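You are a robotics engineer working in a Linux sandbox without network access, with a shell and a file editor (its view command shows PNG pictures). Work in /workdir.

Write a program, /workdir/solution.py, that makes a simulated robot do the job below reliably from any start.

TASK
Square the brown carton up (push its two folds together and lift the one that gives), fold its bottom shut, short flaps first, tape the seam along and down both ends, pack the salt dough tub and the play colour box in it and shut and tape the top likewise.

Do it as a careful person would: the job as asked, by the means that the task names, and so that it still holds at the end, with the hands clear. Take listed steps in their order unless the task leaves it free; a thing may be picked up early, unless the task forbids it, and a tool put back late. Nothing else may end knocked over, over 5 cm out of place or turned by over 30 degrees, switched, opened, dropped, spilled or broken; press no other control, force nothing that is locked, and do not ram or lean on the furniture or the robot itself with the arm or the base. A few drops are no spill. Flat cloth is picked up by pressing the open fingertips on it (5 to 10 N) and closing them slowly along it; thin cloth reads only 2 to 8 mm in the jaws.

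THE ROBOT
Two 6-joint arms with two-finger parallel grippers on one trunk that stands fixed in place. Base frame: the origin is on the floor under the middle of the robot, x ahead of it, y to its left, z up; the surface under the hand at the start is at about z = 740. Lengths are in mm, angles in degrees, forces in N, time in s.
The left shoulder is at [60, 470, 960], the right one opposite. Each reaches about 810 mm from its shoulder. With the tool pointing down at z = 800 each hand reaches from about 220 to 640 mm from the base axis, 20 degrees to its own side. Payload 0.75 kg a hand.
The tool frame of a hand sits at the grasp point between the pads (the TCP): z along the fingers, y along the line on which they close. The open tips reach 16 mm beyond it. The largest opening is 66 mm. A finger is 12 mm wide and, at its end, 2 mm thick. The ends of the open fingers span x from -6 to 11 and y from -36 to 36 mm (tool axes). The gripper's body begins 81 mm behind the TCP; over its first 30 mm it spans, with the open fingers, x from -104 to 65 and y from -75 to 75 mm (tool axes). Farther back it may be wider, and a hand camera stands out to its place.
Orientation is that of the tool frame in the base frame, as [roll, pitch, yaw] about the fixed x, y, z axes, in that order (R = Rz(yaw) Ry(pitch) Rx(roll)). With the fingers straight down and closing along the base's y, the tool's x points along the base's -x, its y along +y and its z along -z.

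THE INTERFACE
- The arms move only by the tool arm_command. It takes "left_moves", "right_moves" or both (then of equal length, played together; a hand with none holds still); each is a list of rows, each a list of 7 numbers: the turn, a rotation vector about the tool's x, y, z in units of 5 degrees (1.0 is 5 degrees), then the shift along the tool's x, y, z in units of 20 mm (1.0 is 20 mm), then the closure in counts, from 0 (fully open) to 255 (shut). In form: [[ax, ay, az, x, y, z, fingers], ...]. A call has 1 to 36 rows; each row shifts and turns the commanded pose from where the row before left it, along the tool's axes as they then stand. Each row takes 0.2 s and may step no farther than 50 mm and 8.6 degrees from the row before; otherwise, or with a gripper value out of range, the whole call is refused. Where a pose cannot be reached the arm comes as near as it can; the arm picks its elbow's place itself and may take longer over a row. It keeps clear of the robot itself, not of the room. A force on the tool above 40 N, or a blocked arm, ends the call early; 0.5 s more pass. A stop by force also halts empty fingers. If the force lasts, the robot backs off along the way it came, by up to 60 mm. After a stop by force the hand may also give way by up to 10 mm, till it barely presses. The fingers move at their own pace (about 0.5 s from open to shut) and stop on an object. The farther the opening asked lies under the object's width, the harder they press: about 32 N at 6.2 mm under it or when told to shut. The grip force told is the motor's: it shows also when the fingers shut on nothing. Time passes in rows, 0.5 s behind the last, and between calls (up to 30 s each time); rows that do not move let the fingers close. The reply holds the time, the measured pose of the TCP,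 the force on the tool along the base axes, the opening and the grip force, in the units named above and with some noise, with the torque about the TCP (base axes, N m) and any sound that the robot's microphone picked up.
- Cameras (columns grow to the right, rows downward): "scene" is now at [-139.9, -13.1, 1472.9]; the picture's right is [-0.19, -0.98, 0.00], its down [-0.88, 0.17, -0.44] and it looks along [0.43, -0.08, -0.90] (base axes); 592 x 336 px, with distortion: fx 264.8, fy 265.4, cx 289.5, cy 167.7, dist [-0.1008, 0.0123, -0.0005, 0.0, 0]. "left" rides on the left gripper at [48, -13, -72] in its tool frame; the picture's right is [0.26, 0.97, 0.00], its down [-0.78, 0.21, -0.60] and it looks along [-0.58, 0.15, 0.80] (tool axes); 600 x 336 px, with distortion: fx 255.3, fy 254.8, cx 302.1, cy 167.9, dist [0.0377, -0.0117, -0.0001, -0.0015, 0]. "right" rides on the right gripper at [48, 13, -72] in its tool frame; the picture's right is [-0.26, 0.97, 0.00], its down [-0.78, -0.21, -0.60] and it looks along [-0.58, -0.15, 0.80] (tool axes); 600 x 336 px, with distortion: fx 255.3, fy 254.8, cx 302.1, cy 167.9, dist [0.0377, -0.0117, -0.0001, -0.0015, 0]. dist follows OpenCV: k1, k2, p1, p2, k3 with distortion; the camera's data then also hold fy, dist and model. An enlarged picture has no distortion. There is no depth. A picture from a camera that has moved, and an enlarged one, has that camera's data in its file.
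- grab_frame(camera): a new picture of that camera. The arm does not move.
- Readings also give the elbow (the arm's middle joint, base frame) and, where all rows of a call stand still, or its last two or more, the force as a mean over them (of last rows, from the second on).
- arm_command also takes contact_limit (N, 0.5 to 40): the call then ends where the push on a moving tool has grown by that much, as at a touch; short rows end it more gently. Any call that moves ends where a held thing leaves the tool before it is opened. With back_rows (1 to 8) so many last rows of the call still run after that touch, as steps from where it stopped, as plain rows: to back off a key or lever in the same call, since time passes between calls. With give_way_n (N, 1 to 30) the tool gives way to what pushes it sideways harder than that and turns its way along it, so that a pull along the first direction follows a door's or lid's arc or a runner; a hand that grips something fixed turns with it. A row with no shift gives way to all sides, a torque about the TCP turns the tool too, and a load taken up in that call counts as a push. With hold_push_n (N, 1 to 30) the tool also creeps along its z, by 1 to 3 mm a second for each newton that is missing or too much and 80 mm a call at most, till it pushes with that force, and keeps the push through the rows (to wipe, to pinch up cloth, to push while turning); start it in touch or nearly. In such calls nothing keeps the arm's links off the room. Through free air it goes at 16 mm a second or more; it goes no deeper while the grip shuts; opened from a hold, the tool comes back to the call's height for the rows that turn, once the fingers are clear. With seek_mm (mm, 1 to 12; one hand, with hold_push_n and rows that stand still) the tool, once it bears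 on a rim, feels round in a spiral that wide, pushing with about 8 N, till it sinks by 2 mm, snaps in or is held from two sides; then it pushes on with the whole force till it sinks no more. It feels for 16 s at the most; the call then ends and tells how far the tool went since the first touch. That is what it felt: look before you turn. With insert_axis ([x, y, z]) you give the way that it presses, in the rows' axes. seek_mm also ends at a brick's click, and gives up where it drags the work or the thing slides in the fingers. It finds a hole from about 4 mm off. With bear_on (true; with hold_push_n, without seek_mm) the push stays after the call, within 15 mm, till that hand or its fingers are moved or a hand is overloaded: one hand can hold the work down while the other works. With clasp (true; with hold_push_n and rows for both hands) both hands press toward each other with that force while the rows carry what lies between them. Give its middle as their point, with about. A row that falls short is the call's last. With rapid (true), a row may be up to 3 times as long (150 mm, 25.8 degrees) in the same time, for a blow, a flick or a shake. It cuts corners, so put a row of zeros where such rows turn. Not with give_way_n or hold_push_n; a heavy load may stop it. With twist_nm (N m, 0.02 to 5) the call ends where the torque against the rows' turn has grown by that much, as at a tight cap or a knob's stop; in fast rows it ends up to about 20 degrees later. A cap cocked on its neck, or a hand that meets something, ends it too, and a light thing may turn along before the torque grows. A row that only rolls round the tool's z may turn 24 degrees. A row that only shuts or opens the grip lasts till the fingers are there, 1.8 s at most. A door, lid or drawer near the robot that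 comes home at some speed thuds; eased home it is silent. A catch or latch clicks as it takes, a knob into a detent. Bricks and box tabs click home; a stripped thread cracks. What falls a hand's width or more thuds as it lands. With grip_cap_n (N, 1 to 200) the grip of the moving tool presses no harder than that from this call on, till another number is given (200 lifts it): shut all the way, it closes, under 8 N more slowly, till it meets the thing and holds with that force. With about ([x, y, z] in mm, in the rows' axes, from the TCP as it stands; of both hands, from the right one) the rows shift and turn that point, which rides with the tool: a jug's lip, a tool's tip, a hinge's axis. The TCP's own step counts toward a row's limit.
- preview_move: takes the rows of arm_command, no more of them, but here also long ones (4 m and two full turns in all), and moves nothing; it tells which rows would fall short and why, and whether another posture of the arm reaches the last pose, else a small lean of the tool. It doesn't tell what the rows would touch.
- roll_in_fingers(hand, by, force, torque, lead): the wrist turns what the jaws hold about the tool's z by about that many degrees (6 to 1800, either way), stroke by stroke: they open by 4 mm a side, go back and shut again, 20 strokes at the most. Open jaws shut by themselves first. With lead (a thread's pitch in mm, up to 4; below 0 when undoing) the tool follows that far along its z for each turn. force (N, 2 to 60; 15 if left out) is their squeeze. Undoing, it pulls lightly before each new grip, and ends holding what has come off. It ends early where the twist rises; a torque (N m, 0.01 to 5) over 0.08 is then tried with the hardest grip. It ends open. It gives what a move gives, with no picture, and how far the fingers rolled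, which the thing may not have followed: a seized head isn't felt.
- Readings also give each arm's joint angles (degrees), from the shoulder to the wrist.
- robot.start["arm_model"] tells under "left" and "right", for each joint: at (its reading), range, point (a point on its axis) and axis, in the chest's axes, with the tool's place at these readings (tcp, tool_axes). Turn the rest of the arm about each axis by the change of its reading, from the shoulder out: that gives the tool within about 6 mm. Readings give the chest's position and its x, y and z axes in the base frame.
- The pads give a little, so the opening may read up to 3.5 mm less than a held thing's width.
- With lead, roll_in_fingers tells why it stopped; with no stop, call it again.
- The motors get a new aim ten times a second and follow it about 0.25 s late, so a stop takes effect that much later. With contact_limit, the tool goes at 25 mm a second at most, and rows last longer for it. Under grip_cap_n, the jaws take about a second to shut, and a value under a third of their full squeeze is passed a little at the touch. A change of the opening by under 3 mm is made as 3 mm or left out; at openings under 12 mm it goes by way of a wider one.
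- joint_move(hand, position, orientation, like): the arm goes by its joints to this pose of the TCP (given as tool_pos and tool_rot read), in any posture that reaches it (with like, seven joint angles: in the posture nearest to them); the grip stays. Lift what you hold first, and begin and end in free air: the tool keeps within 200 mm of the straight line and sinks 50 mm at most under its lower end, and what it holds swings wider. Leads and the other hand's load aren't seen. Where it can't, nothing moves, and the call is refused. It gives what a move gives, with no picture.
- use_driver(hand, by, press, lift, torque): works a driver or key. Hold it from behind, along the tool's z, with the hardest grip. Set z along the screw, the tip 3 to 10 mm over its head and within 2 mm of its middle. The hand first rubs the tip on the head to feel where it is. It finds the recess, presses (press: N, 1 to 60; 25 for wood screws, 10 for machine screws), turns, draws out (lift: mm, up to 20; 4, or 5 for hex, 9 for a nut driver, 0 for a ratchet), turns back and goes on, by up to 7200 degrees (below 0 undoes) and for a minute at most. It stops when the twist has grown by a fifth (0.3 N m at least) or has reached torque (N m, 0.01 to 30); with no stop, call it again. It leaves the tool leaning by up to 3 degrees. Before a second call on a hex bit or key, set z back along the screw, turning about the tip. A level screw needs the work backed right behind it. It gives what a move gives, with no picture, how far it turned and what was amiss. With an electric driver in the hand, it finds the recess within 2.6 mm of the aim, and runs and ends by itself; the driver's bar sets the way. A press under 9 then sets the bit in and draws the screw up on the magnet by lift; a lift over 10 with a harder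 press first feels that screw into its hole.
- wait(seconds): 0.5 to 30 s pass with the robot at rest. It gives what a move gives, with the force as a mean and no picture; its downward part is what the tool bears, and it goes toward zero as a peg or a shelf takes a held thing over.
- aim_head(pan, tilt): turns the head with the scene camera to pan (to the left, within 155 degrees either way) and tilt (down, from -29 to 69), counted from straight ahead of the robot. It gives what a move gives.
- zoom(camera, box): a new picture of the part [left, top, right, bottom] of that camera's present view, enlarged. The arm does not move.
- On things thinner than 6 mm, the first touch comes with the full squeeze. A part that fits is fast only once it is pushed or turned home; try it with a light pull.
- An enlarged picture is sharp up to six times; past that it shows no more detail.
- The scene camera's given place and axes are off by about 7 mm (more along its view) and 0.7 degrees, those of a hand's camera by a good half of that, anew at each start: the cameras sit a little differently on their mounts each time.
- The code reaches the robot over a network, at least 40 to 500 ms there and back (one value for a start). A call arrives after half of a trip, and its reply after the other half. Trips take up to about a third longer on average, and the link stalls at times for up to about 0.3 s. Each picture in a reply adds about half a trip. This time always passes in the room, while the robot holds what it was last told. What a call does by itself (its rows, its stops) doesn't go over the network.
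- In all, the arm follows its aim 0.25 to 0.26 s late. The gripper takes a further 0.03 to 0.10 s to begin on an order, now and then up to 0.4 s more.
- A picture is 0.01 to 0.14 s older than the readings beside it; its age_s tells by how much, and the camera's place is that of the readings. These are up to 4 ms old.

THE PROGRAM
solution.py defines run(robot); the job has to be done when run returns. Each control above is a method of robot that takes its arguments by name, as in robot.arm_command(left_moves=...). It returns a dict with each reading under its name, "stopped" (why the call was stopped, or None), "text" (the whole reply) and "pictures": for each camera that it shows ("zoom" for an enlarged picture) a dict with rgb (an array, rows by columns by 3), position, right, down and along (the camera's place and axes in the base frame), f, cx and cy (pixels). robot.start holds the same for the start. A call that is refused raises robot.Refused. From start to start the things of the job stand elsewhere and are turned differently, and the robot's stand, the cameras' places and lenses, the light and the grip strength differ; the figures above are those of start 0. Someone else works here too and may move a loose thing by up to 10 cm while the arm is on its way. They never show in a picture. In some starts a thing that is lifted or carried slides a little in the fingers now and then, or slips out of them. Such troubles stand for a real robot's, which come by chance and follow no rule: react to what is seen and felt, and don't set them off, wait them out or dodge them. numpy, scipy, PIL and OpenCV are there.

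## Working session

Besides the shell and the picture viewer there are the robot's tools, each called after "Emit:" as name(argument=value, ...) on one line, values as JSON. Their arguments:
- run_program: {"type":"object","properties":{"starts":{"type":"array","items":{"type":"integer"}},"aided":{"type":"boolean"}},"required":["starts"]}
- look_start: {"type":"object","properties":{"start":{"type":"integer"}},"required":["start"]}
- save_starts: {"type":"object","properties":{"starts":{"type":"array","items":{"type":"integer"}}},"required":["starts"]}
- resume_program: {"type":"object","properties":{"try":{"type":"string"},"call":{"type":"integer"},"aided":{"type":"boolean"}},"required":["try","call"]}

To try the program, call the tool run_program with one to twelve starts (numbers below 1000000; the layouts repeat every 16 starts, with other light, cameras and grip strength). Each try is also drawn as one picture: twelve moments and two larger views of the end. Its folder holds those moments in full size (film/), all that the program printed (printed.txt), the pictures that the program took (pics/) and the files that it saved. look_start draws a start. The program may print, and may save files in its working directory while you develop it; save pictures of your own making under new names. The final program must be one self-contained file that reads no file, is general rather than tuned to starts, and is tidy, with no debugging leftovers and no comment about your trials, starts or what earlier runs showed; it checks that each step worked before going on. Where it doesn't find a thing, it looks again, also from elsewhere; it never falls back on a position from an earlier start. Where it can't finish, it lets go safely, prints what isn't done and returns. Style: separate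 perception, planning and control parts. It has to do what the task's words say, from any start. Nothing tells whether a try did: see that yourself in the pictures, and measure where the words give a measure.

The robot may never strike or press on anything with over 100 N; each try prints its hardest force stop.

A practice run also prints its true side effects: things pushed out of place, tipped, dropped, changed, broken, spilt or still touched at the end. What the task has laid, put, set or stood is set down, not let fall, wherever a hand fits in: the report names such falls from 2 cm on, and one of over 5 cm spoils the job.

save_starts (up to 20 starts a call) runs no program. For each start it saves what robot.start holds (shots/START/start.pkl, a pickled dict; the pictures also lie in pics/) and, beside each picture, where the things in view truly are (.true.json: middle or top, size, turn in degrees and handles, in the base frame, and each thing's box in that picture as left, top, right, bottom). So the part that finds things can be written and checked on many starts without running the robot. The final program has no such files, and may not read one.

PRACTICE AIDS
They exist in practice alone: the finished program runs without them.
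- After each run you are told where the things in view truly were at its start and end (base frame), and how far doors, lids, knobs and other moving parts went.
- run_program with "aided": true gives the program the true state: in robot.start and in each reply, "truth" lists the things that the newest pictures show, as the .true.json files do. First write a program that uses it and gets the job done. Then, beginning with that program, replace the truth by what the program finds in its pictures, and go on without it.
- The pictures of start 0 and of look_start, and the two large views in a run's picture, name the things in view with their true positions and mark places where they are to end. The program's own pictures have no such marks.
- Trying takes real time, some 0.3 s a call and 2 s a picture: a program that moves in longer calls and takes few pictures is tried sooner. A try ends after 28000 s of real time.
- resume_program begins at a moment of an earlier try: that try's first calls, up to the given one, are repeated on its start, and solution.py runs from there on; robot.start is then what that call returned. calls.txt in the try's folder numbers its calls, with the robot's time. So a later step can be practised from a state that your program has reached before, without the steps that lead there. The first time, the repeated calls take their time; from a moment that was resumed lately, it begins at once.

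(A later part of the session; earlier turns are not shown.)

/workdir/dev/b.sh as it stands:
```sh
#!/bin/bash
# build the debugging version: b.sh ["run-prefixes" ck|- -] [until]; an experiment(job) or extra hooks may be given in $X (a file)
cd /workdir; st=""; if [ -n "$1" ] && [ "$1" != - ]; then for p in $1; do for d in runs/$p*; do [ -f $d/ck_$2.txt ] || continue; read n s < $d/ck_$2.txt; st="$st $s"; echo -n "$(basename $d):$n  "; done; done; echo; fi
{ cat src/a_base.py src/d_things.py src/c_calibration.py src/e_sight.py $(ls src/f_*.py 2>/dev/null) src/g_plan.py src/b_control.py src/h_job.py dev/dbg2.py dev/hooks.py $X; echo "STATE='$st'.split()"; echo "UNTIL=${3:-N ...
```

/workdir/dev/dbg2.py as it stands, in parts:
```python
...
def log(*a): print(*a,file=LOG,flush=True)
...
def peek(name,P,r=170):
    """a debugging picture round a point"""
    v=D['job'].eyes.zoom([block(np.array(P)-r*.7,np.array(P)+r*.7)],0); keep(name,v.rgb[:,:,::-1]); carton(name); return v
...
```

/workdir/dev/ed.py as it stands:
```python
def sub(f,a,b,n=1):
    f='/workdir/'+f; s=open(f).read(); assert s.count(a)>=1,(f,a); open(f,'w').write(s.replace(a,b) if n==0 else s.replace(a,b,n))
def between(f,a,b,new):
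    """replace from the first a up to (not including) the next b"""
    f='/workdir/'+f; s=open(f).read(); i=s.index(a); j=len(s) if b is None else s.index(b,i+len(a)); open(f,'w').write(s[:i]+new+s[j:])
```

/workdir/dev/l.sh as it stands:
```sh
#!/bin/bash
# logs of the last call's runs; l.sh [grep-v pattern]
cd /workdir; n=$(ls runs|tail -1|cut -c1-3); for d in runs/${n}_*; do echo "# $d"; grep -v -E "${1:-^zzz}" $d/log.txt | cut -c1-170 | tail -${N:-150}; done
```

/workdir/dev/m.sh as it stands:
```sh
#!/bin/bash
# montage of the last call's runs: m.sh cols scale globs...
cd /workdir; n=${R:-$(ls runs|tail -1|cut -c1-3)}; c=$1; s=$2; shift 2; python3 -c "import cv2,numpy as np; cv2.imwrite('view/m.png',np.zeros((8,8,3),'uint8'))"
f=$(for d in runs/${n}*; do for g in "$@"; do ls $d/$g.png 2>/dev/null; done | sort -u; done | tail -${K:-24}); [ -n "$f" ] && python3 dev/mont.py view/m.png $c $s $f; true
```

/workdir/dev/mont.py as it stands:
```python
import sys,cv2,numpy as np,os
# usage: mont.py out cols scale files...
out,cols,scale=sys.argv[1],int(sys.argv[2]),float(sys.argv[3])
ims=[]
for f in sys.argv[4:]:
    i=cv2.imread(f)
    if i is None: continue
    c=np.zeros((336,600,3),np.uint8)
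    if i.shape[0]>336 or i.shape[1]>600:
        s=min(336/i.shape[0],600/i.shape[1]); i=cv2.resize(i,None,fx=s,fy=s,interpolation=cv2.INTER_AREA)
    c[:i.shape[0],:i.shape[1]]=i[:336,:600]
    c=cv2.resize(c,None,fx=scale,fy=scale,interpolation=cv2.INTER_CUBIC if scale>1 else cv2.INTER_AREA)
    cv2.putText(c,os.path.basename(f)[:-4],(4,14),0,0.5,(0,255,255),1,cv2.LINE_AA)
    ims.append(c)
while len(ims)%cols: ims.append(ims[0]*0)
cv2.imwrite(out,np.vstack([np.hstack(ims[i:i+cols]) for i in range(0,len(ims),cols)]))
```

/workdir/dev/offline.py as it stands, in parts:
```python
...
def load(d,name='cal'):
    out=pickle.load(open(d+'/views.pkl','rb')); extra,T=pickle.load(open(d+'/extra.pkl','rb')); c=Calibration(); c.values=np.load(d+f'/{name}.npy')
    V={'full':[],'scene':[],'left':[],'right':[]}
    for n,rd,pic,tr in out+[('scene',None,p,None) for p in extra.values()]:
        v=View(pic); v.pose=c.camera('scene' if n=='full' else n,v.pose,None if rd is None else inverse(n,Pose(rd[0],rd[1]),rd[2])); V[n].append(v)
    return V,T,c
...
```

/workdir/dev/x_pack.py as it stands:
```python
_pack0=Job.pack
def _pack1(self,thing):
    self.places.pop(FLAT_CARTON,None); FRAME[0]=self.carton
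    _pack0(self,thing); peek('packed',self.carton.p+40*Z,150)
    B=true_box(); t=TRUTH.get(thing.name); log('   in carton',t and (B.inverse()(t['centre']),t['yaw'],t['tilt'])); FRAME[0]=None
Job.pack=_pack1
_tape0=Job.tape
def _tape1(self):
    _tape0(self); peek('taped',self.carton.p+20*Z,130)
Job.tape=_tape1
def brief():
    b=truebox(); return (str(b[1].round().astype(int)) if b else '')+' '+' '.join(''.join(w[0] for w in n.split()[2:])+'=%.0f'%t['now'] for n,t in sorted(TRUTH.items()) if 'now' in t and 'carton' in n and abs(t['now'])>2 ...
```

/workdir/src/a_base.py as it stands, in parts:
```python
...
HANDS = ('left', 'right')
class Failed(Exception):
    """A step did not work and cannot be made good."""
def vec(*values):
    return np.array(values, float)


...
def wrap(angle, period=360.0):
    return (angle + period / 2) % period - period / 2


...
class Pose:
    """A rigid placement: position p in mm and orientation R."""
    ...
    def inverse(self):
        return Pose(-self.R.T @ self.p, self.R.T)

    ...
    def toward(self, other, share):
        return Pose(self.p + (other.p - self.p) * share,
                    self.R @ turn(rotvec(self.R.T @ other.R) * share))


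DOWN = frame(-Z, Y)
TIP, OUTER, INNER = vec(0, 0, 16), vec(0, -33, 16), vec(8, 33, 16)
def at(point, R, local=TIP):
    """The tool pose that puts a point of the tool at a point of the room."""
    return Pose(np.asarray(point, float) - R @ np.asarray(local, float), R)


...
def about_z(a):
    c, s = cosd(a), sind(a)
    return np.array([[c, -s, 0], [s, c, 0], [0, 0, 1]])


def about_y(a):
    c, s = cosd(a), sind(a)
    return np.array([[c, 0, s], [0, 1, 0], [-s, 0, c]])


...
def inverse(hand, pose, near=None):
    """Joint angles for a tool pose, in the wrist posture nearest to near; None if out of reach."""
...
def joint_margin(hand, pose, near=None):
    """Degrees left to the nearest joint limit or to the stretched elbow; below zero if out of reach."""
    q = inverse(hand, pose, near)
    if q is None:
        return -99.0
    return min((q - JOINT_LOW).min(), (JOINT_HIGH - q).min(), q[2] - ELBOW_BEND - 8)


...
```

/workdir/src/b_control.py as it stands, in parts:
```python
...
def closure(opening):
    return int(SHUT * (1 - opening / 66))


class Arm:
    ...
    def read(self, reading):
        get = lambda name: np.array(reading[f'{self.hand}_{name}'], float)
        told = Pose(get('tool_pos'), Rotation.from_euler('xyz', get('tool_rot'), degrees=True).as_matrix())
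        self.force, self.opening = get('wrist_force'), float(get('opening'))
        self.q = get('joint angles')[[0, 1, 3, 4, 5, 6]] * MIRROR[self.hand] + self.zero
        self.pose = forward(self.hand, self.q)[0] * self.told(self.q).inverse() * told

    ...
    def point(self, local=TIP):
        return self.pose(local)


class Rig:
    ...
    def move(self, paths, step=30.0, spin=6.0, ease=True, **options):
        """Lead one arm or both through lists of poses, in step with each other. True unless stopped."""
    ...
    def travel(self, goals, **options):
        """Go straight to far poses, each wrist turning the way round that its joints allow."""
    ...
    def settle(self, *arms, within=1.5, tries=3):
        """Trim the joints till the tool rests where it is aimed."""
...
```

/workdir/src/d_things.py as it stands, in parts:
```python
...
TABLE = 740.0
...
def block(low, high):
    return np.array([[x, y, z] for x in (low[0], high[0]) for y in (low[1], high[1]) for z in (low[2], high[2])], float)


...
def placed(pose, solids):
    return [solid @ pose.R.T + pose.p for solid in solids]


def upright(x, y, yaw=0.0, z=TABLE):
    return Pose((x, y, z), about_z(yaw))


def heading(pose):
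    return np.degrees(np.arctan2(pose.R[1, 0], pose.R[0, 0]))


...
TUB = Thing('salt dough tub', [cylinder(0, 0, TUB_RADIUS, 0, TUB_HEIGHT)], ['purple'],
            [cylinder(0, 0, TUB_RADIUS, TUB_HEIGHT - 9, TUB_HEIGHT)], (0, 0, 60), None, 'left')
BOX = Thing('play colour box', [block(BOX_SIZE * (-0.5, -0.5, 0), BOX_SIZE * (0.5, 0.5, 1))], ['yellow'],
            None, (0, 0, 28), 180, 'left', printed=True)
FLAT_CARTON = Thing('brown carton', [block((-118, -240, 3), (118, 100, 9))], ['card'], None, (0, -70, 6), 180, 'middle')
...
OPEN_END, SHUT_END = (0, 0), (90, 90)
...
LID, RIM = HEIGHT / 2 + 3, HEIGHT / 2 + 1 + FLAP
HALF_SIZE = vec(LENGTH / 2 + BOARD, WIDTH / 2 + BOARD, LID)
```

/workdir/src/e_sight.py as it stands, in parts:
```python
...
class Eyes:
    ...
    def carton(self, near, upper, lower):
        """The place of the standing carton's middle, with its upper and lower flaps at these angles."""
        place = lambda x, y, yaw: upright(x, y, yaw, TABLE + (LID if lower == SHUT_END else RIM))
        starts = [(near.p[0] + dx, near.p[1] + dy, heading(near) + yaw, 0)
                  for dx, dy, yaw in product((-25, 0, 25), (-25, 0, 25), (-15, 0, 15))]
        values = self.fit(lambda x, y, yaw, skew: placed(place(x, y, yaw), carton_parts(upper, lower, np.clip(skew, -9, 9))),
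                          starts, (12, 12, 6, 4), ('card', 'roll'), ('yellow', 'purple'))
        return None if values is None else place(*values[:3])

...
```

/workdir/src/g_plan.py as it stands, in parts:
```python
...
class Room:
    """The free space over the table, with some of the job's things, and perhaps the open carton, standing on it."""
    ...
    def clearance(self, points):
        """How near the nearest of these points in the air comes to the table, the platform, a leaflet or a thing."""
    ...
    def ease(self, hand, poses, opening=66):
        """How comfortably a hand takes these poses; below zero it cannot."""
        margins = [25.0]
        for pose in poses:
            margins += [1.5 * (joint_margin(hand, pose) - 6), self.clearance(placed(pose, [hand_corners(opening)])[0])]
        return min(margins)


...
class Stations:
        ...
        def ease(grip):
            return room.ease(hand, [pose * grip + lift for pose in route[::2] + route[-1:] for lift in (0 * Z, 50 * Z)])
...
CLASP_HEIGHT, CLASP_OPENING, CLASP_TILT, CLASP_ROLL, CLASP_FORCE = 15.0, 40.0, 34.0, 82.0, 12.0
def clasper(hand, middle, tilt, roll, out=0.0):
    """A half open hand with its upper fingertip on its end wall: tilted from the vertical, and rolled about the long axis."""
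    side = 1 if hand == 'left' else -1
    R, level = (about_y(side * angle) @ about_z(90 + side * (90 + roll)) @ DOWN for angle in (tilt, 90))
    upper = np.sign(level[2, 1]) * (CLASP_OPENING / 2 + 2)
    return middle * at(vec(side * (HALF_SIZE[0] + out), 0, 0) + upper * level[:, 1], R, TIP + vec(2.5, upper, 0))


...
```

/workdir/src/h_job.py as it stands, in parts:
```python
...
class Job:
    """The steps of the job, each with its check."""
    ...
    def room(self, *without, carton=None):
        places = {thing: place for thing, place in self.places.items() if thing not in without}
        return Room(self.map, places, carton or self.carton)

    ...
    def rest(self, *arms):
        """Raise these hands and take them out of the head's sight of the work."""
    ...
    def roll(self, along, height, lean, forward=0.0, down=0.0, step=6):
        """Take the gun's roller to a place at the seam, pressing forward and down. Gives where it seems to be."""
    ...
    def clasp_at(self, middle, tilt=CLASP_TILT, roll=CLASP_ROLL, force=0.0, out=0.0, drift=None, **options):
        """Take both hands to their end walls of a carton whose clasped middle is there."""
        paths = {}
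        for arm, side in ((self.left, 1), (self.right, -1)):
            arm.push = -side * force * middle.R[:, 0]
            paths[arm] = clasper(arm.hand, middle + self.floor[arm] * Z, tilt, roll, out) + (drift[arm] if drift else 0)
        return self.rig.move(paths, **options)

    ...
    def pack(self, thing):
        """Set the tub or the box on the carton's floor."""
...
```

```bash
cd /workdir; cat > /tmp/q.py <<'E'
exec(open('/workdir/dev/offline.py').read())
for y in (-40,30):
  for tilt in (34,60,80,90):
    print('y',y,'tilt',tilt,*[f"{h[0]} "+' '.join(str(inverse(h,clasper(h,upright(345,y,90,830),tilt,r))[3:].round().astype(int)) for r in (-90,0,90,180)) for h in HANDS])
E
python3 /tmp/q.py; python3 - <<'E'
import json,glob
for s in range(16):
    t=json.load(open(f'/workdir/shots/{s}/pics/000_scene.true.json'))
    t=t if isinstance(t,list) else t.get('things',t)
    print(s,'; '.join(f"{x['name'][:9]} {int(x['centre'][0])},{int(x['centre'][1])} h{int(x['size'][2]) if 'size' in x else ''}" for x in t if 'carton' not in x['name'] and 'centre' in x))
E
```

```text
y -40 tilt 34 l [-48  33 174] [-47  32  82] [-48  34  -6] [-48  32 -97] r [ 53  36 171] [ 54  34 -97] [53 36 -9] [55 34 81]
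y -40 tilt 60 l [-104   46 -126] [-104   45  143] [-103   46   53] [-105   45  -36] r [ 97  53 121] [  98   52 -148] [ 96  53 -59] [99 52 30]
y -40 tilt 80 l [-119   70 -107] [-119   69  162] [-119   69   72] [-120   69  -18] r [108  75 103] [ 109   75 -166] [108  75 -76] [109  75  13]
y -40 tilt 90 l [-123   81 -103] [-123   81  167] [-123   81   76] [-123   81  -13] r [111  87  98] [ 111   87 -171] [111  86 -81] [111  87   8]
y 30 tilt 34 l [ -53   35 -173] [-53  34  96] [-52  36   7] [-54  33 -83] r [  49   33 -176] [ 48  32 -84] [49 34  4] [49 32 95]
y 30 tilt 60 l [ -98   52 -121] [-99  51 148] [-98  52  58] [-100   51  -31] r [104  47 125] [ 104   46 -144] [103  47 -54] [104  46  35]
y 30 tilt 80 l [-110   75 -104] [-110   74  165] [-110   75   76] [-110   75  -14] r [118  70 107] [ 118   70 -162] [118  70 -73] [118  70  17]
y 30 tilt 90 l [-113   86  -99] [-113   86  170] [-112   86   80] [-113   86   -9] r [122  82 102] [ 121   82 -167] [121  82 -77] [122  82  12]
0 salt doug 300,72 h63; play colo 466,128 h50; noodle di 328,350 h15; pin cap 423,350 h18; press pis 528,345 h75; red tape  436,-430 h58
1 salt doug 336,49 h63; play colo 486,142 h50; pin cap 373,300 h18; noodle di 278,300 h15; press pis 478,295 h75
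2 salt doug 374,152 h63; play colo 578,174 h50; catch dis 378,740 h22; pivot pin 493,745 h70; pin block 493,745 h45; press lev 506,825 h33; press sta 536,615 h194; star die 388,490 h15
3 salt doug 433,96 h63; play colo 479,200 h50; pivot pin 443,695 h70; pin block 443,695 h45; catch dis 328,690 h22; press lev 456,775 h33; press sta 485,565 h194; star die 338,440 h15
4 salt doug 414,315 h63; play colo 372,217 h50; pin cap 373,450 h18; noodle di 278,450 h15; press pis 478,445 h75
5 salt doug 336,-3 h63; play colo 523,153 h50; noodle di 328,300 h15; pin cap 423,300 h18; red tape  487,-513 h58; press pis 528,295 h75
6 salt doug 613,196 h63; play colo 430,217 h50; noodle di 378,350 h15; pin cap 473,350 h18; star die 388,440 h15; press pis 578,345 h75
7 salt doug 358,201 h63; play colo 471,241 h50; red tape  527,-363 h58; noodle di 378,450 h15
8 salt doug 392,213 h63; play colo 493,262 h50; noodle di 378,350 h15; pin cap 473,350 h18; star die 388,440 h15; red tape  517,-432 h58
9 salt doug 347,111 h63; play colo 456,36 h50; pin cap 373,250 h18; noodle di 278,250 h15; press pis 478,245 h75; lever kno 383,340 h34; star die 288,340 h15
10 salt doug 327,167 h63; play colo 461,174 h50; press pis 478,395 h75; pin cap 373,400 h18; noodle di 278,400 h15; press bar 488,485 h70
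11 salt doug 414,79 h63; play colo 519,-40 h50; noodle di 328,250 h15; pin cap 423,250 h18; red tape  442,-571 h58; press pis 528,245 h75
12 salt doug 442,196 h63; play colo 466,296 h50; pin cap 423,450 h18; press pis 528,445 h75; noodle di 328,450 h15; red tape  442,-371 h58
13 salt doug 321,33 h63; play colo 523,30 h50; pivot pin 443,645 h70; pin block 443,645 h45; catch dis 328,640 h22; press lev 456,725 h33; press sta 486,515 h194
14 salt doug 338,45 h63; play colo 340,219 h50; noodle di 328,350 h15; pin cap 423,350 h18; press pis 528,345 h75; star die 338,440 h15; red tape  469,-436 h58
15 salt doug 492,74 h63; play colo 373,150 h50; noodle di 378,350 h15; pin cap 473,350 h18; red tape  473,-427 h58; press pis 578,345 h75; star die 388,440 h15
```

```bash
cd /workdir; cat > /tmp/q.py <<'E'
exec(open('/workdir/dev/offline.py').read())
CLASP_OPENING=24
for x in (328,368):
 for y in (-115,-40,30):
  for z in (814,836):
    print(x,y,z,*[f"t{tilt}:"+str([int(inverse('left',clasper('left',upright(x,y,h,z),tilt,90))[4]) for h in (105,115,125,135)]) for tilt in (34,38)], 'R',[int(joint_margin('right',clasper('right',upright(x,y,h,z),38,90))) for h in (90,115,135)])
print()
for r in (90,82,70):
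  print(r,[ [int(inverse(hd,clasper(hd,upright(350,-115,h,814),38,r))[5]) for h in (90,105,115,125,135)] for hd in HANDS])
E
python3 /tmp/q.py; python3 - <<'E'
import numpy as np
d=np.load('/workdir/dev/hand_vox.npz'); print({k:d[k].shape for k in d})
E
```

```text
328 -115 814 t34:[17, 13, 17, 25] t38:[12, 6, 13, 23] R [44, 43, 31]
328 -115 836 t34:[20, 16, 20, 28] t38:[15, 9, 15, 25] R [45, 46, 34]
328 -40 814 t34:[14, 6, 9, 18] t38:[13, 3, 7, 18] R [52, 39, 26]
328 -40 836 t34:[17, 10, 12, 21] t38:[15, 4, 8, 19] R [52, 42, 28]
328 30 814 t34:[17, 6, 3, 13] t38:[18, 9, 7, 15] R [47, 33, 18]
328 30 836 t34:[19, 9, 6, 15] t38:[18, 7, 4, 15] R [50, 36, 20]
368 -115 814 t34:[21, 15, 17, 24] t38:[17, 9, 11, 21] R [52, 38, 25]
368 -115 836 t34:[24, 19, 20, 27] t38:[19, 12, 14, 23] R [53, 41, 27]
368 -40 814 t34:[19, 10, 8, 16] t38:[17, 6, 4, 14] R [48, 34, 18]
368 -40 836 t34:[21, 13, 12, 19] t38:[19, 8, 6, 16] R [51, 36, 20]
368 30 814 t34:[20, 10, 2, 10] t38:[21, 11, 4, 11] R [43, 28, 8]
368 30 836 t34:[23, 13, 6, 12] t38:[22, 11, 0, 11] R [46, 30, 10]

90 [[-8, -27, -76, -143, -164], [-32, -32, -33, -35, -36]]
82 [[0, -20, -68, -134, -156], [-40, -40, -41, -43, -44]]
70 [[11, -8, -56, -122, -143], [-51, -52, -53, -55, -56]]
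{'O': (103, 87, 97), 'xs': (103,), 'ys': (87,), 'zs': (97,)}
```

```bash
cd /workdir
python3 - <<'E'
exec(open('/workdir/dev/ed.py').read())
between('src/g_plan.py','CLASP_HEIGHT, CLASP_OPENING',None,'''CLASP_OPENING, CLASP_FORCE, STEEP, SHALLOW = 24.0, 12.0, 34.0, 79.0
WRIST = np.vstack([block((-35, -35, z), (35, 35, z + 25)) for z in (-240, -190, -140)])


class Clasp:
    """How both hands hold the carton by its end walls: the point midway between them, their tilt and their roll."""

    def __init__(self, middle, tilt=STEEP, roll=90.0):
        self.middle, self.tilt, self.roll = middle, tilt, roll

    def pose(self, hand, out=0.0):
        """The half open hand with its upper fingertip on its end wall, or that far out from it."""
        side = 1 if hand == 'left' else -1
        R, level = (about_y(side * angle) @ about_z(90 + side * (90 + self.roll)) @ DOWN for angle in (self.tilt, 90))
        upper = np.sign(level[2, 1]) * (CLASP_OPENING / 2 + 2)
        return self.middle * at(side * (HALF_SIZE[0] + out) * X + upper * level[:, 1], R, TIP + vec(2.5, upper, 0))


def between(corners, counts):
    return [one.toward(other, share) for one, other, count in zip(corners, corners[1:], counts)
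            for share in np.arange(1, count + 1) / count]


def shifting_route(carton, station):
    """Clasps that take the carton to a station just off the table; it turns at the right-hand end of its way."""
    start, goal = carton + 6 * Z, Pose((*station.p[:2], carton.p[2] + 6), station.R)
    right, left = sorted((start, goal), key=lambda pose: pose.p[1])
    corners = [start, start + 10 * Z, Pose(right.p, left.R) + 10 * Z, goal + 10 * Z, goal - 3 * Z]
    return [Clasp(middle) for middle in [start] + between(corners, (1, 5, 5, 2))]


def flipping_route(carton, height):
    """Clasps that lift the carton off its head, turn it over about its long axis at a height, and stand it on its bottom."""
    middle = lambda z: Pose((*carton.p[:2], TABLE + z), carton.R)
    route = [Clasp(middle(z), SHALLOW) for z in (RIM - 24, RIM - 10)] + [Clasp(middle(height - 10), 86)]
    route += [Clasp(middle(height), 90, roll) for roll in np.linspace(90, 270, 7)]
    return route + [Clasp(middle(height - 15), 85, 270)] + [Clasp(middle(LID + z), SHALLOW, 270) for z in (42, 30, 21)]


def flipping_ease(room, carton, height):
    """How far the hands stay from everything, and from their joints' limits, while they turn the carton over."""
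    poses = [(hand, clasp.pose(hand, out)) for clasp in flipping_route(carton, height) for hand in HANDS for out in (0, 25)]
    return min(min(room.ease(hand, [pose], CLASP_OPENING), room.clearance(placed(pose, [WRIST])[0])) for hand, pose in poses)


def flipping_place(room, packing):
    """Where, and how high, the carton is best turned over: low, and near the packing station."""
    options = [(packing - shift * Y, height) for shift in range(0, 161, 16) for height in (140, 170, 200)]
    return max(options, key=lambda option: min(flipping_ease(room, *option), 14) + 0.03 * option[0].p[1] - 0.05 * option[1])
''')
between('src/h_job.py','    def clasp_at(','    # ---- packing','''    def clasp(self, clasp, force=0.0, out=0.0, rise=0.0, drift=None, **options):
        """Take both hands to their places in a clasp, pressing toward each other."""
        paths = {}
        for arm, side in ((self.left, 1), (self.right, -1)):
            arm.push = -side * force * clasp.middle.R[:, 0]
            paths[arm] = clasp.pose(arm.hand, out) + (self.floor[arm] + rise) * Z + (drift[arm] if drift else 0)
        return self.rig.move(paths, **options)

    def spread(self, clasp):
        """How much farther apart than they are aimed the clasping hands stand."""
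        left, right = (arm.point() - arm.aim(TIP) for arm in (self.left, self.right))
        return (left - right) @ clasp.middle.R[:, 0]

    def carry(self, route):
        """Take the carton along a route of clasps, making up for how the arms trail; stop if it gets away."""
        arms, clasp = (self.left, self.right), route[0]
        self.left.closure = self.right.closure = closure(CLASP_OPENING)
        self.rig.travel({arm: clasp.pose(arm.hand, 35) + 120 * Z for arm in arms})
        self.clasp(clasp, out=25, rise=20)
        self.clasp(clasp, out=15)
        self.rig.settle(*arms)
        for share in (0.2, 0.6, 1):
            self.clasp(clasp, share * CLASP_FORCE, step=4)
        drift = {arm: np.zeros(3) for arm in arms}
        for clasp in route[1:] if abs(self.spread(clasp)) < 14 else ():
            if not self.clasp(clasp, CLASP_FORCE, drift=drift, step=10, spin=5, ease=False) or self.spread(clasp) < -16:
                break
            apart = clasp.middle.R[:, 0] * self.spread(clasp) / 2
            for arm, side in zip(arms, (1, -1)):
                drift[arm] = 0.4 * drift[arm] - 0.6 * (arm.point() - arm.aim(TIP) - side * apart)
        self.clasp(clasp, CLASP_FORCE / 3, drift=drift)
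        self.clasp(clasp, out=18, rise=5, drift=drift, step=5)
        self.clasp(clasp, out=35, rise=TABLE + 210 - clasp.middle.p[2])
        self.rest(*arms)

    def see_carton(self, upper, lower, *elsewhere):
        """Find the standing carton again, where it was or at other places where it may be."""
        for near in (*elsewhere, self.carton):
            seen = self.eyes.carton(near, upper, lower)
            if seen is not None:
                self.carton = seen
                return seen
        raise Failed('the carton is not to be seen standing')

    def bring(self, station, upper, lower):
        """Bring the standing carton to a station."""
        carton = self.see_carton(upper, lower)
        for slack in (8, 14, 18, 22):
            if np.linalg.norm((carton.p - station.p)[:2]) < slack and abs(wrap(heading(carton) - heading(station))) < slack / 2:
                return
            self.carry(shifting_route(carton, station))
            carton = self.see_carton(upper, lower, station)
        raise Failed('the carton does not come along')

    def flip(self):
        """Turn the carton over between both hands."""
        station, height = flipping_place(Room(self.map, self.places), self.stations.packing)
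        self.bring(station, SHUT_END, OPEN_END)
        self.carry(flipping_route(self.carton, height))
        self.see_carton(OPEN_END, SHUT_END)

''')
between('src/h_job.py',"                ('tape its bottom'",None,'''                ('tape its bottom', self.tape), ('turn it over', self.flip),
                ('bring it to the left hand', lambda: self.bring(self.stations.packing, OPEN_END, SHUT_END)),
                ('pack the tub', lambda: self.pack(TUB)), ('pack the box', lambda: self.pack(BOX)),
                ('bring it back', lambda: self.bring(self.stations.taping, OPEN_END, SHUT_END)),
                ('fold its top shut', self.fold_flaps), ('tape its top', self.tape)]
''')
E
cat > /tmp/x.py <<'E'
_flip0=Job.flip
def _flip1(self):
    self.places.pop(FLAT_CARTON,None)
    s,h=flipping_place(Room(self.map,self.places),self.stations.packing); log('flip at',s.p,h,flipping_ease(Room(self.map,self.places),s,h))
    _flip0(self); peek('flipped',self.carton.p+40*Z,150)
Job.flip=_flip1
E
cat dev/x_pack.py >> /tmp/x.py; echo "TRACE.update({'clasp','pack','set_down'})" >> /tmp/x.py; X=/tmp/x.py dev/b.sh 100 8 10
```

```text
100_start0:316  
```

Emit:
resume_program(try="100_start0", call=316, aided=true)

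```text
start 0: the program ran to its end; ended at 683 s after 77 calls; force stops 1, the hardest at 42 N; side effects: none; picture: runs/107_start0/film.png
truly, at the start (base frame, mm): brown carton middle [472.0, -96.0, 742.0], turned -92.0 degrees; salt dough tub middle [300.0, 72.0, 771.0], turned 142.0 degrees; brown carton inside top [430.0, -95.0, 813.0], turned -92.0 degrees; play colour box middle [466.0, 128.0, 765.0], turned -179.0 degrees; brown carton back bottom flap middle [384.0, -233.0, 751.0], turned to 0.0 degrees (shut 90.0, open 0.0); brown carton front bottom flap middle [388.0, -93.0, 742.0], turned to 0.0 degrees (shut 90.0, open 0.0); brown carton left bottom flap middle [393.0, -63.0, 748.0], turned to 0.0 degrees (shut 90.0, open 0.0); brown carton back wall middle [468.0, -236.0, 751.0], turned to 178.0 degrees (shut 90.0, open 0.0); brown carton left wall middle [473.0, -66.0, 748.0], turned to 2.0 degrees (shut 90.0, open 0.0); noodle die middle [328.0, 350.0, 747.0], turned 90.0 degrees; pin cap middle [423.0, 350.0, 749.0], turned 90.0 degrees; brown carton back top flap middle [551.0, -238.0, 751.0], turned to 0.0 degrees (shut 90.0, open 0.0); brown carton left top flap middle [552.0, -68.0, 748.0], turned to 0.0 degrees (shut 90.0, open 0.0); brown carton front top flap middle [555.0, -98.0, 742.0], turned to 0.0 degrees (shut 90.0, open 0.0); press piston middle [528.0, 345.0, 777.0], turned 90.0 degrees; red tape gun middle [436.0, -430.0, 769.0], turned 5.0 degrees
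truly, at the end (base frame, mm): brown carton middle [408.0, -117.0, 859.0], turned -145.0 degrees; salt dough tub middle [353.0, 254.0, 771.0], turned 163.0 degrees; brown carton inside top [449.0, -176.0, 901.0], turned -145.0 degrees; play colour box middle [467.0, 242.0, 765.0], turned 136.0 degrees; brown carton right bottom flap middle [393.0, -217.0, 903.0], turned to 90.0 degrees (shut 90.0, open 0.0); brown carton right wall middle [363.0, -236.0, 859.0], turned to 87.6 degrees (shut 90.0, open 0.0); brown carton back bottom flap middle [465.0, -209.0, 907.0], turned to 90.1 degrees (shut 90.0, open 0.0); noodle die middle [328.0, 350.0, 747.0], turned 90.0 degrees; brown carton back wall middle [485.0, -238.0, 859.0], turned to 92.4 degrees (shut 90.0, open 0.0); pin cap middle [423.0, 350.0, 749.0], turned 90.0 degrees; red tape gun middle [439.0, -436.0, 769.0], turned -4.0 degrees; star die middle [338.0, 440.0, 747.0], turned 90.0 degrees; brown carton right top flap middle [363.0, -236.0, 779.0], turned to 0.0 degrees (shut 90.0, open 0.0); lever knob middle [433.0, 440.0, 757.0], turned 90.0 degrees; brown carton front bottom flap middle [428.0, -147.0, 907.0], turned to 90.2 degrees (shut 90.0, open 0.0); press piston middle [528.0, 345.0, 777.0], turned 90.0 degrees
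truly, parts that move: brown carton back bottom flap turns from 90 (shut) to 0 (open) degrees: 0 at the start, 0 to 90.4 on the way, 90.1 at the end; brown carton front bottom flap turns from 90 (shut) to 0 (open) degrees: 0 at the start, 0 to 90.3 on the way, 90.2 at the end; brown carton left bottom flap turns from 90 (shut) to 0 (open) degrees: 0 at the start, 0 to 90 on the way, 89.8 at the end; brown carton back wall turns from 90 (shut) to 0 (open) degrees: 178 at the start, 92.3 to 178 on the way, 92.4 at the end; brown carton left wall turns from 90 (shut) to 0 (open) degrees: 2 at the start, 2 to 87.7 on the way, 87.6 at the end; brown carton back top flap turns from 90 (shut) to 0 (open) degrees: 0 at the start, 0 to 0 on the way, 0 at the end; brown carton left top flap turns from 90 (shut) to 0 (open) degrees: 0 at the start, 0 to 0.3 on the way, 0.3 at the end; brown carton front top flap turns from 90 (shut) to 0 (open) degrees: 0 at the start, -0.4 to 1.1 on the way, 0.1 at the end
```

```bash
cd /workdir; dev/l.sh 'heard: rip|^   T'; dev/m.sh 2 0.8 '*flipped' '*crash' '*carton'
```

```text
# runs/107_start0
flip at [345. -82. 740.] 140 -0.7930789413671846
   317 fit carton [ 341.2 -116.1  137.4    5.4] ('true', array([ 348.8, -114.4,  859. ,  136. ]))
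319 :1674 L[238 -21 894] e[-1 -1 0] F[0 -2 4] R[446 -210 895] e[0 -1 3] F[2 0 3] [349 -114 859 136] t90
320 :1674 L[246 -27 878] e[-1 -1 4] F[-3 7 2] R[438 -204 876] e[0 -1 4] F[2 0 2] [349 -114 859 136] t90
324 :1674 L[256 -39 876] e[-2 -3 2] F[-6 14 3] R[430 -194 872] e[3 -2 0] F[15 2 -1] [348 -116 859 136] t90
325 :1674 L[256 -40 876] e[-2 -3 2] F[-8 9 3] R[429 -195 872] e[2 -2 1] F[4 -6 -4] [347 -116 859 136] t90
326 :1674 L[257 -40 876] e[-1 -4 2] F[-12 16 2] R[429 -194 872] e[2 -2 1] F[10 -6 -3] [347 -116 859 136] t90
327 :1674 L[257 -38 883] e[-1 -1 -1] F[-7 6 -7] R[429 -193 883] e[2 0 1] F[8 -7 -4] [348 -115 868 136] t90
328 :1674 L[262 -29 883] e[-10 -6 -1] F[-5 -5 -3] R[413 -204 881] e[-1 2 0] F[17 -2 -2] [341 -115 866 129] t90
329 :1674 L[283 -15 882] e[-12 -6 -3] F[-3 -3 -4] R[398 -216 882] e[-1 1 0] F[15 -3 -3] [344 -113 866 118] t90
330 :1674 L[303 -8 883] e[-12 -7 -3] F[-13 16 1] R[381 -225 882] e[0 0 0] F[13 -5 -2] [346 -114 866 108] t89
331 :1674 L[324 -5 884] e[-12 -8 -3] F[-10 15 1] R[365 -232 882] e[2 -3 0] F[12 -7 -3] [349 -115 867 98] t89
332 :1674 L[344 -3 883] e[-12 -8 -3] F[-10 16 -1] R[346 -232 882] e[4 -4 0] F[12 -8 -2] [350 -113 866 89] t89
333 :1674 L[347 6 881] e[-9 -6 -5] F[6 0 -4] R[347 -224 883] e[6 -4 1] F[-3 -14 1] [352 -106 866 88] t90
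334 :1674 L[354 16 886] e[-2 -2 -3] F[9 -1 -2] R[341 -215 880] e[0 -2 0] F[-6 -15 -1] [352 -95 867 84] t90
335 :1674 L[349 21 885] e[-2 -2 -3] F[8 0 -2] R[346 -210 880] e[2 -2 -1] F[-5 -15 0] [353 -91 867 87] t90
336 :1674 L[347 26 884] e[-3 -2 -2] F[7 0 -2] R[346 -204 881] e[1 -3 -1] F[-6 -14 -1] [352 -85 866 88] t89
337 :1674 L[349 33 884] e[-2 -3 -2] F[8 1 -3] R[348 -197 882] e[2 -3 -1] F[-6 -15 0] [354 -78 867 88] t89
338 :1674 L[348 33 877] e[-2 -3 -3] F[1 9 4] R[348 -197 875] e[2 -3 -1] F[2 -10 5] [353 -79 860 88] t89
339 :1674 L[349 32 876] e[0 -3 3] F[2 9 9] R[348 -197 872] e[3 -2 2] F[2 -13 11] [354 -79 859 88] t90
340 :1674 L[352 33 875] e[3 -3 5] F[2 4 8] R[350 -197 872] e[5 -3 4] F[0 -9 14] [356 -79 859 88] t90
341 :1674 L[339 37 882] e[-9 -17 6] F[7 -21 -3] R[335 -196 879] e[-10 17 6] F[5 18 -4] [342 -75 867 87] t91
342 :1674 L[330 40 971] e[-18 -28 12] F[5 -27 -6] R[327 -194 968] e[-21 38 11] F[-2 27 -6] [333 -74 957 87] t91
   ! 344 rest:1270 heard: thud stopped in row 2 (left hand): the force on the tool passed its limit at 42 N (the readings are from after the stop); the commanded
   347 fit carton [ 464.7 -199.7  114.1   -7.2] ('true', array([ 451.2, -182. ,  859. ,   36. ]))
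349 :1674 L[409 -70 893] e[-1 1 -1] F[1 -1 3] R[522 -326 890] e[-2 0 -1] F[2 -1 4] [451 -182 859 36] t90
350 :1674 L[413 -82 873] e[0 -2 0] F[-8 11 0] R[519 -317 871] e[-1 1 -1] F[2 -1 4] [451 -182 859 36] t90
354 :1674 L[419 -95 872] e[-1 -2 -2] F[-8 13 0] R[513 -298 872] e[-1 6 1] F[14 0 -1] [451 -183 859 36] t90
355 :1674 L[417 -98 873] e[-3 -4 0] F[-4 7 0] R[507 -284 872] e[-7 20 0] F[13 2 -2] [452 -184 859 36] t90
356 :1674 L[416 -102 878] e[-4 -8 4] F[-8 13 1] R[501 -272 873] e[-13 32 1] F[8 2 -3] [452 -186 859 36] t90
357 :1674 L[415 -102 877] e[-5 -8 4] F[0 -1 3] R[507 -289 872] e[-7 15 0] F[1 1 -4] [452 -186 859 36] t90
358 :1674 L[412 -77 875] e[0 0 -4] F[9 -14 -1] R[522 -321 877] e[0 -1 0] F[-12 0 1] [452 -186 859 36] t90
359 :1674 L[407 -62 958] e[2 0 -1] F[2 -3 -4] R[529 -336 957] e[1 0 0] F[0 0 -5] [452 -186 859 36] t90
   362 fit carton [ 452.  -189.1   96.8   -2.5] ('true', array([ 452.2, -186. ,  859. ,   36. ]))
364 :1674 L[438 -49 890] e[0 1 -4] F[1 -1 4] R[473 -329 892] e[2 -1 1] F[2 -2 4] [452 -186 859 36] t90
365 :1674 L[438 -60 872] e[-1 0 -2] F[-9 10 0] R[471 -318 872] e[1 0 0] F[2 -1 4] [452 -186 859 36] t90
369 :1674 L[437 -78 873] e[-3 -4 0] F[-10 12 0] R[466 -299 869] e[-2 4 -2] F[4 -1 0] [452 -186 859 36] t90
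370 :1674 L[428 -87 876] e[-13 -12 2] F[-11 12 -1] R[461 -289 869] e[-7 15 -3] F[2 -1 0] [452 -186 859 36] t90
371 :1674 L[424 -92 877] e[-17 -17 4] F[4 -3 2] R[458 -281 869] e[-10 22 -2] F[4 -2 0] [451 -182 859 36] t90
372 :1674 L[433 -85 876] e[-8 -11 2] F[1 -2 2] R[462 -292 869] e[-6 11 -2] F[0 1 1] [451 -182 859 36] t90
373 :1674 L[441 -56 879] e[2 1 0] F[12 -13 -3] R[472 -322 879] e[2 -1 2] F[-2 0 -5] [451 -182 859 36] t90
374 :1674 L[439 -39 962] e[3 1 3] F[-1 0 -3] R[473 -339 959] e[1 -1 2] F[0 0 -5] [451 -182 859 36] t90
   377 fit carton [ 447.7 -185.1   99.    -1.4] ('true', array([ 451.2, -182. ,  859. ,   36. ]))
379 :1674 L[429 -44 891] e[1 2 -3] F[0 1 2] R[474 -325 893] e[2 -2 1] F[2 -1 3] [451 -182 859 36] t90
380 :1674 L[433 -54 873] e[3 2 0] F[-8 10 2] R[471 -314 872] e[0 -1 0] F[2 0 4] [451 -182 859 36] t90
384 :1674 L[428 -76 876] e[-4 -5 2] F[-10 11 0] R[466 -295 870] e[-3 3 -1] F[5 0 -1] [451 -182 859 36] t90
385 :1674 L[419 -85 877] e[-13 -14 3] F[6 -6 0] R[461 -284 870] e[-7 14 -2] F[3 0 -2] [451 -182 859 36] t90
386 :1674 L[412 -90 880] e[-20 -19 7] F[-8 11 -1] R[457 -274 871] e[-11 24 -1] F[5 0 0] [449 -176 859 35] t90
387 :1674 L[422 -84 881] e[-11 -13 7] F[-4 5 2] R[463 -286 871] e[-5 12 -1] F[6 1 -2] [449 -176 859 35] t90
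388 :1674 L[429 -55 879] e[0 -1 1] F[10 -12 -2] R[472 -318 879] e[1 -2 2] F[-1 1 -4] [449 -176 859 35] t90
389 :1674 L[426 -38 959] e[-1 -1 0] F[1 0 -5] R[477 -333 957] e[3 0 0] F[0 2 -5] [449 -176 859 35] t90
   392 fit carton [ 450.9 -176.3   88.8   -6.4] ('true', array([ 449.2, -175.8,  859. ,   35. ]))
CRASH Failed('the carton does not come along') [('_flip1', 1925), ('flip', 1725), ('bring', 1720)]
```

View /workdir/view/m.png

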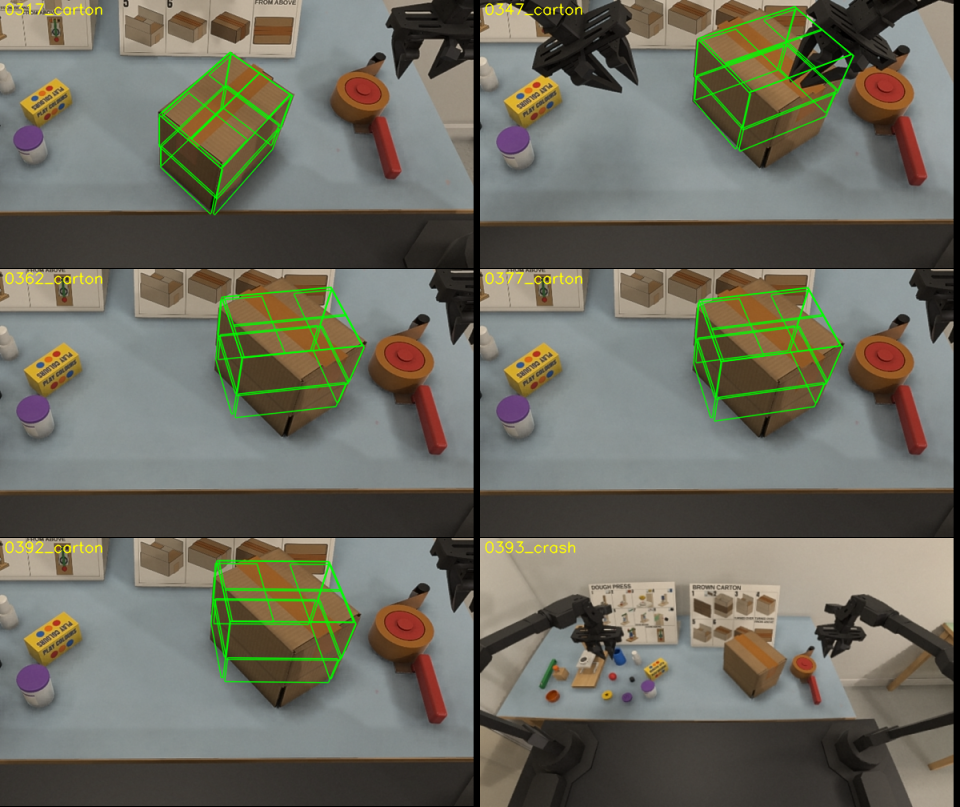

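```bash
cd /workdir; ls runs/107_start0/film runs/107_start0/pics | head -40; grep -n -A1 -E "^ *(34[0-4])\b" runs/107_start0/calls.txt | cut -c1-200 | head; python3 - <<'E'
import cv2,glob,numpy as np
f=sorted(glob.glob('/workdir/runs/107_start0/pics/*zoom*.png')); print(f)
a=cv2.imread(f[0]); b=cv2.imread(f[2])
cv2.imwrite('/workdir/view/m.png',np.hstack([cv2.resize(a[40:280,170:400],None,fx=2.3,fy=2.3,interpolation=cv2.INTER_CUBIC),cv2.resize(b[0:240,270:500],None,fx=2.3,fy=2.3,interpolation=cv2.INTER_CUBIC)]))
E
```

```text
runs/107_start0/film:
00_564s.png
01_564s.png
02_595s.png
03_595s.png
04_626s.png
05_626s.png
06_661s.png
07_661s.png
08_683s.png
09_683s.png
10_683s.png
11_683s.png

runs/107_start0/pics:
368_zoom.json
368_zoom.png
399_zoom.json
399_zoom.png
415_zoom.json
415_zoom.png
430_zoom.json
430_zoom.png
446_zoom.json
446_zoom.png
447_scene.json
447_scene.png
340:340 599.0 s arm_command
341:341 600.7 s arm_command
342:342 602.4 s arm_command
343:343 604.0 s arm_command
344:344 605.2 s arm_command
345-345 606.4 s joint_move
['/workdir/runs/107_start0/pics/368_zoom.png', '/workdir/runs/107_start0/pics/399_zoom.png', '/workdir/runs/107_start0/pics/415_zoom.png', '/workdir/runs/107_start0/pics/430_zoom.png', '/workdir/runs/107_start0/pics/446_zoom.png']
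```

View /workdir/view/m.png

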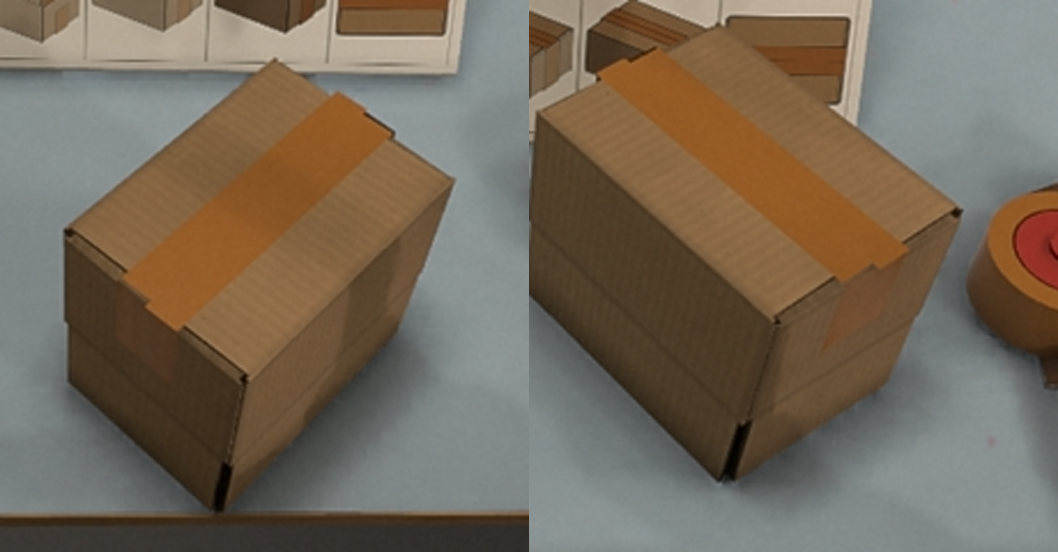

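```bash
cd /workdir
python3 - <<'E'
exec(open('/workdir/dev/ed.py').read())
between('src/g_plan.py','CLASP_OPENING, CLASP_FORCE','def between(','''WRIST = np.vstack([block((-35, -35, z), (35, 35, z + 25)) for z in (-240, -190, -140)])
BARE, SHALLOW = 30.0, 80.0


class Clasp:
    """How both hands hold the carton by its end walls: the point midway between them, their tilt, roll, opening and force."""

    def __init__(self, middle, tilt=26.0, roll=0.0, opening=66.0, force=8.0):
        self.middle, self.tilt, self.roll, self.opening, self.force = middle, tilt, roll, opening, force

    def pose(self, hand, out=0.0):
        """The hand with its fingertips on its end wall, or that far out from it."""
        side = 1 if hand == 'left' else -1
        R = about_y(side * self.tilt) @ about_z(90 + side * (90 + self.roll)) @ DOWN
        tips = block((-3.5, -self.opening / 2 - 2, 0), (8.5, self.opening / 2 + 2, 0)) @ R.T
        return self.middle * at(side * (HALF_SIZE[0] + out - (side * (tips - 2.5 * R[:, 0]))[:, 0].min()) * X, R, TIP + 2.5 * X)


''')
between('src/g_plan.py','def shifting_route','def flipping_ease','''def shifting_route(carton, station, upright):
    """Clasps that slide the carton to a station; it turns at the right-hand end of its way."""
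    start = carton + (BARE if upright else -BARE) * Z
    goal = Pose((*station.p[:2], start.p[2]), station.R)
    right, left = sorted((start, goal), key=lambda pose: pose.p[1])
    corners = [start + 4 * Z, Pose(right.p, left.R) + 4 * Z, goal + 4 * Z]
    return [Clasp(middle) for middle in [start, *between(corners, (5, 5)), goal]]


def flipping_route(carton, height):
    """Clasps that lift the carton off its head, turn it over about its long axis at a height, and stand it on its bottom."""
    clasp = lambda z, tilt, roll: Clasp(Pose((*carton.p[:2], TABLE + z), carton.R), tilt, roll, opening=14, force=12)
    return ([clasp(RIM - BARE + rise, SHALLOW, 90) for rise in (0, 14)] + [clasp(height - 10, 86, 90)]
            + [clasp(height, 90, roll) for roll in np.linspace(90, 270, 7)]
            + [clasp(height - 15, 85, 270)] + [clasp(LID + BARE + rise, SHALLOW, 270) for rise in (18, 6, -3)])


''')
sub('src/g_plan.py','room.ease(hand, [pose], CLASP_OPENING)','room.ease(hand, [pose], 14)')
sub('src/h_job.py','''    def clasp(self, clasp, force=0.0,''','''    def clasp(self, clasp, share=0.0,''')
sub('src/h_job.py','''pressing toward each other."""''','''pressing toward each other with a share of its force."""''')
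sub('src/h_job.py','-side * force * clasp.middle','-side * share * clasp.force * clasp.middle')
sub('src/h_job.py','closure(CLASP_OPENING)','closure(clasp.opening)')
sub('src/h_job.py','share * CLASP_FORCE','share')
sub('src/h_job.py','clasp, CLASP_FORCE, drift','clasp, 1, drift')
sub('src/h_job.py','CLASP_FORCE / 3','0.3')
sub('src/h_job.py','shifting_route(carton, station)','shifting_route(carton, station, lower == SHUT_END)')
sub('src/e_sight.py','''for dx, dy, yaw in product((-25, 0, 25), (-25, 0, 25), (-15, 0, 15))]''','''for dx, dy, yaw in product((-25, 0, 25), (-25, 0, 25), range(-90, 90, 15))]''')
E
X=/tmp/x.py dev/b.sh 100 8 10
```

```text
100_start0:316  
```

Emit:
resume_program(try="100_start0", call=316, aided=true)

```text
start 0: the program ran to its end; ended at 702 s after 82 calls; force stops 0; side effects: none; picture: runs/108_start0/film.png
truly, at the start (base frame, mm): brown carton middle [472.0, -96.0, 742.0], turned -92.0 degrees; salt dough tub middle [300.0, 72.0, 771.0], turned 142.0 degrees; brown carton inside top [430.0, -95.0, 813.0], turned -92.0 degrees; play colour box middle [466.0, 128.0, 765.0], turned -179.0 degrees; brown carton back bottom flap middle [384.0, -233.0, 751.0], turned to 0.0 degrees (shut 90.0, open 0.0); brown carton front bottom flap middle [388.0, -93.0, 742.0], turned to 0.0 degrees (shut 90.0, open 0.0); brown carton left bottom flap middle [393.0, -63.0, 748.0], turned to 0.0 degrees (shut 90.0, open 0.0); brown carton back wall middle [468.0, -236.0, 751.0], turned to 178.0 degrees (shut 90.0, open 0.0); brown carton left wall middle [473.0, -66.0, 748.0], turned to 2.0 degrees (shut 90.0, open 0.0); noodle die middle [328.0, 350.0, 747.0], turned 90.0 degrees; pin cap middle [423.0, 350.0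, 749.0], turned 90.0 degrees; brown carton back top flap middle [551.0, -238.0, 751.0], turned to 0.0 degrees (shut 90.0, open 0.0); brown carton left top flap middle [552.0, -68.0, 748.0], turned to 0.0 degrees (shut 90.0, open 0.0); brown carton front top flap middle [555.0, -98.0, 742.0], turned to 0.0 degrees (shut 90.0, open 0.0); press piston middle [528.0, 345.0, 777.0], turned 90.0 degrees; red tape gun middle [436.0, -430.0, 769.0], turned 5.0 degrees
truly, at the end (base frame, mm): brown carton middle [417.0, 34.0, 790.0], turned -92.0 degrees; salt dough tub middle [353.0, 254.0, 771.0], turned 163.0 degrees; play colour box middle [467.0, 242.0, 765.0], turned 136.0 degrees; brown carton left top flap middle [348.0, 135.0, 870.0], turned to 0.0 degrees (shut 90.0, open 0.0); noodle die middle [328.0, 350.0, 747.0], turned 90.0 degrees; red tape gun middle [439.0, -436.0, 769.0], turned -4.0 degrees; pin cap middle [423.0, 350.0, 749.0], turned 90.0 degrees; star die middle [338.0, 440.0, 747.0], turned 90.0 degrees; lever knob middle [433.0, 440.0, 757.0], turned 90.0 degrees; brown carton left wall middle [348.0, 135.0, 790.0], turned to 87.6 degrees (shut 90.0, open 0.0); press piston middle [528.0, 345.0, 777.0], turned 90.0 degrees; press barrel middle [538.0, 435.0, 775.0], turned 90.0 degrees; brown carton back top flap middle [274.0, 33.0, 874.0], turned to 1.2 degrees (shut 90.0, open 0.0); brown carton front top flap middle [417.0, 34.0, 874.0], turned to -0.8 degrees (shut 90.0, open 0.0); brown carton left bottom flap middle [348.0, 99.0, 746.0], turned to 89.7 degrees (shut 90.0, open 0.0); brown carton right top flap middle [342.0, -69.0, 870.0], turned to -0.0 degrees (shut 90.0, open 0.0)
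truly, parts that move: brown carton back bottom flap turns from 90 (shut) to 0 (open) degrees: 0 at the start, 0 to 90.4 on the way, 89.9 at the end; brown carton front bottom flap turns from 90 (shut) to 0 (open) degrees: 0 at the start, 0 to 90.3 on the way, 90 at the end; brown carton left bottom flap turns from 90 (shut) to 0 (open) degrees: 0 at the start, 0 to 90 on the way, 89.7 at the end; brown carton back wall turns from 90 (shut) to 0 (open) degrees: 178 at the start, 92.4 to 178 on the way, 92.4 at the end; brown carton left wall turns from 90 (shut) to 0 (open) degrees: 2 at the start, 2 to 87.6 on the way, 87.6 at the end; brown carton back top flap turns from 90 (shut) to 0 (open) degrees: 0 at the start, 0 to 1.2 on the way, 1.2 at the end; brown carton left top flap turns from 90 (shut) to 0 (open) degrees: 0 at the start, 0 to 0 on the way, 0 at the end; brown carton front top flap turns from 90 (shut) to 0 (open) degrees: 0 at the start, -0.8 to 1 on the way, -0.8 at the end
```

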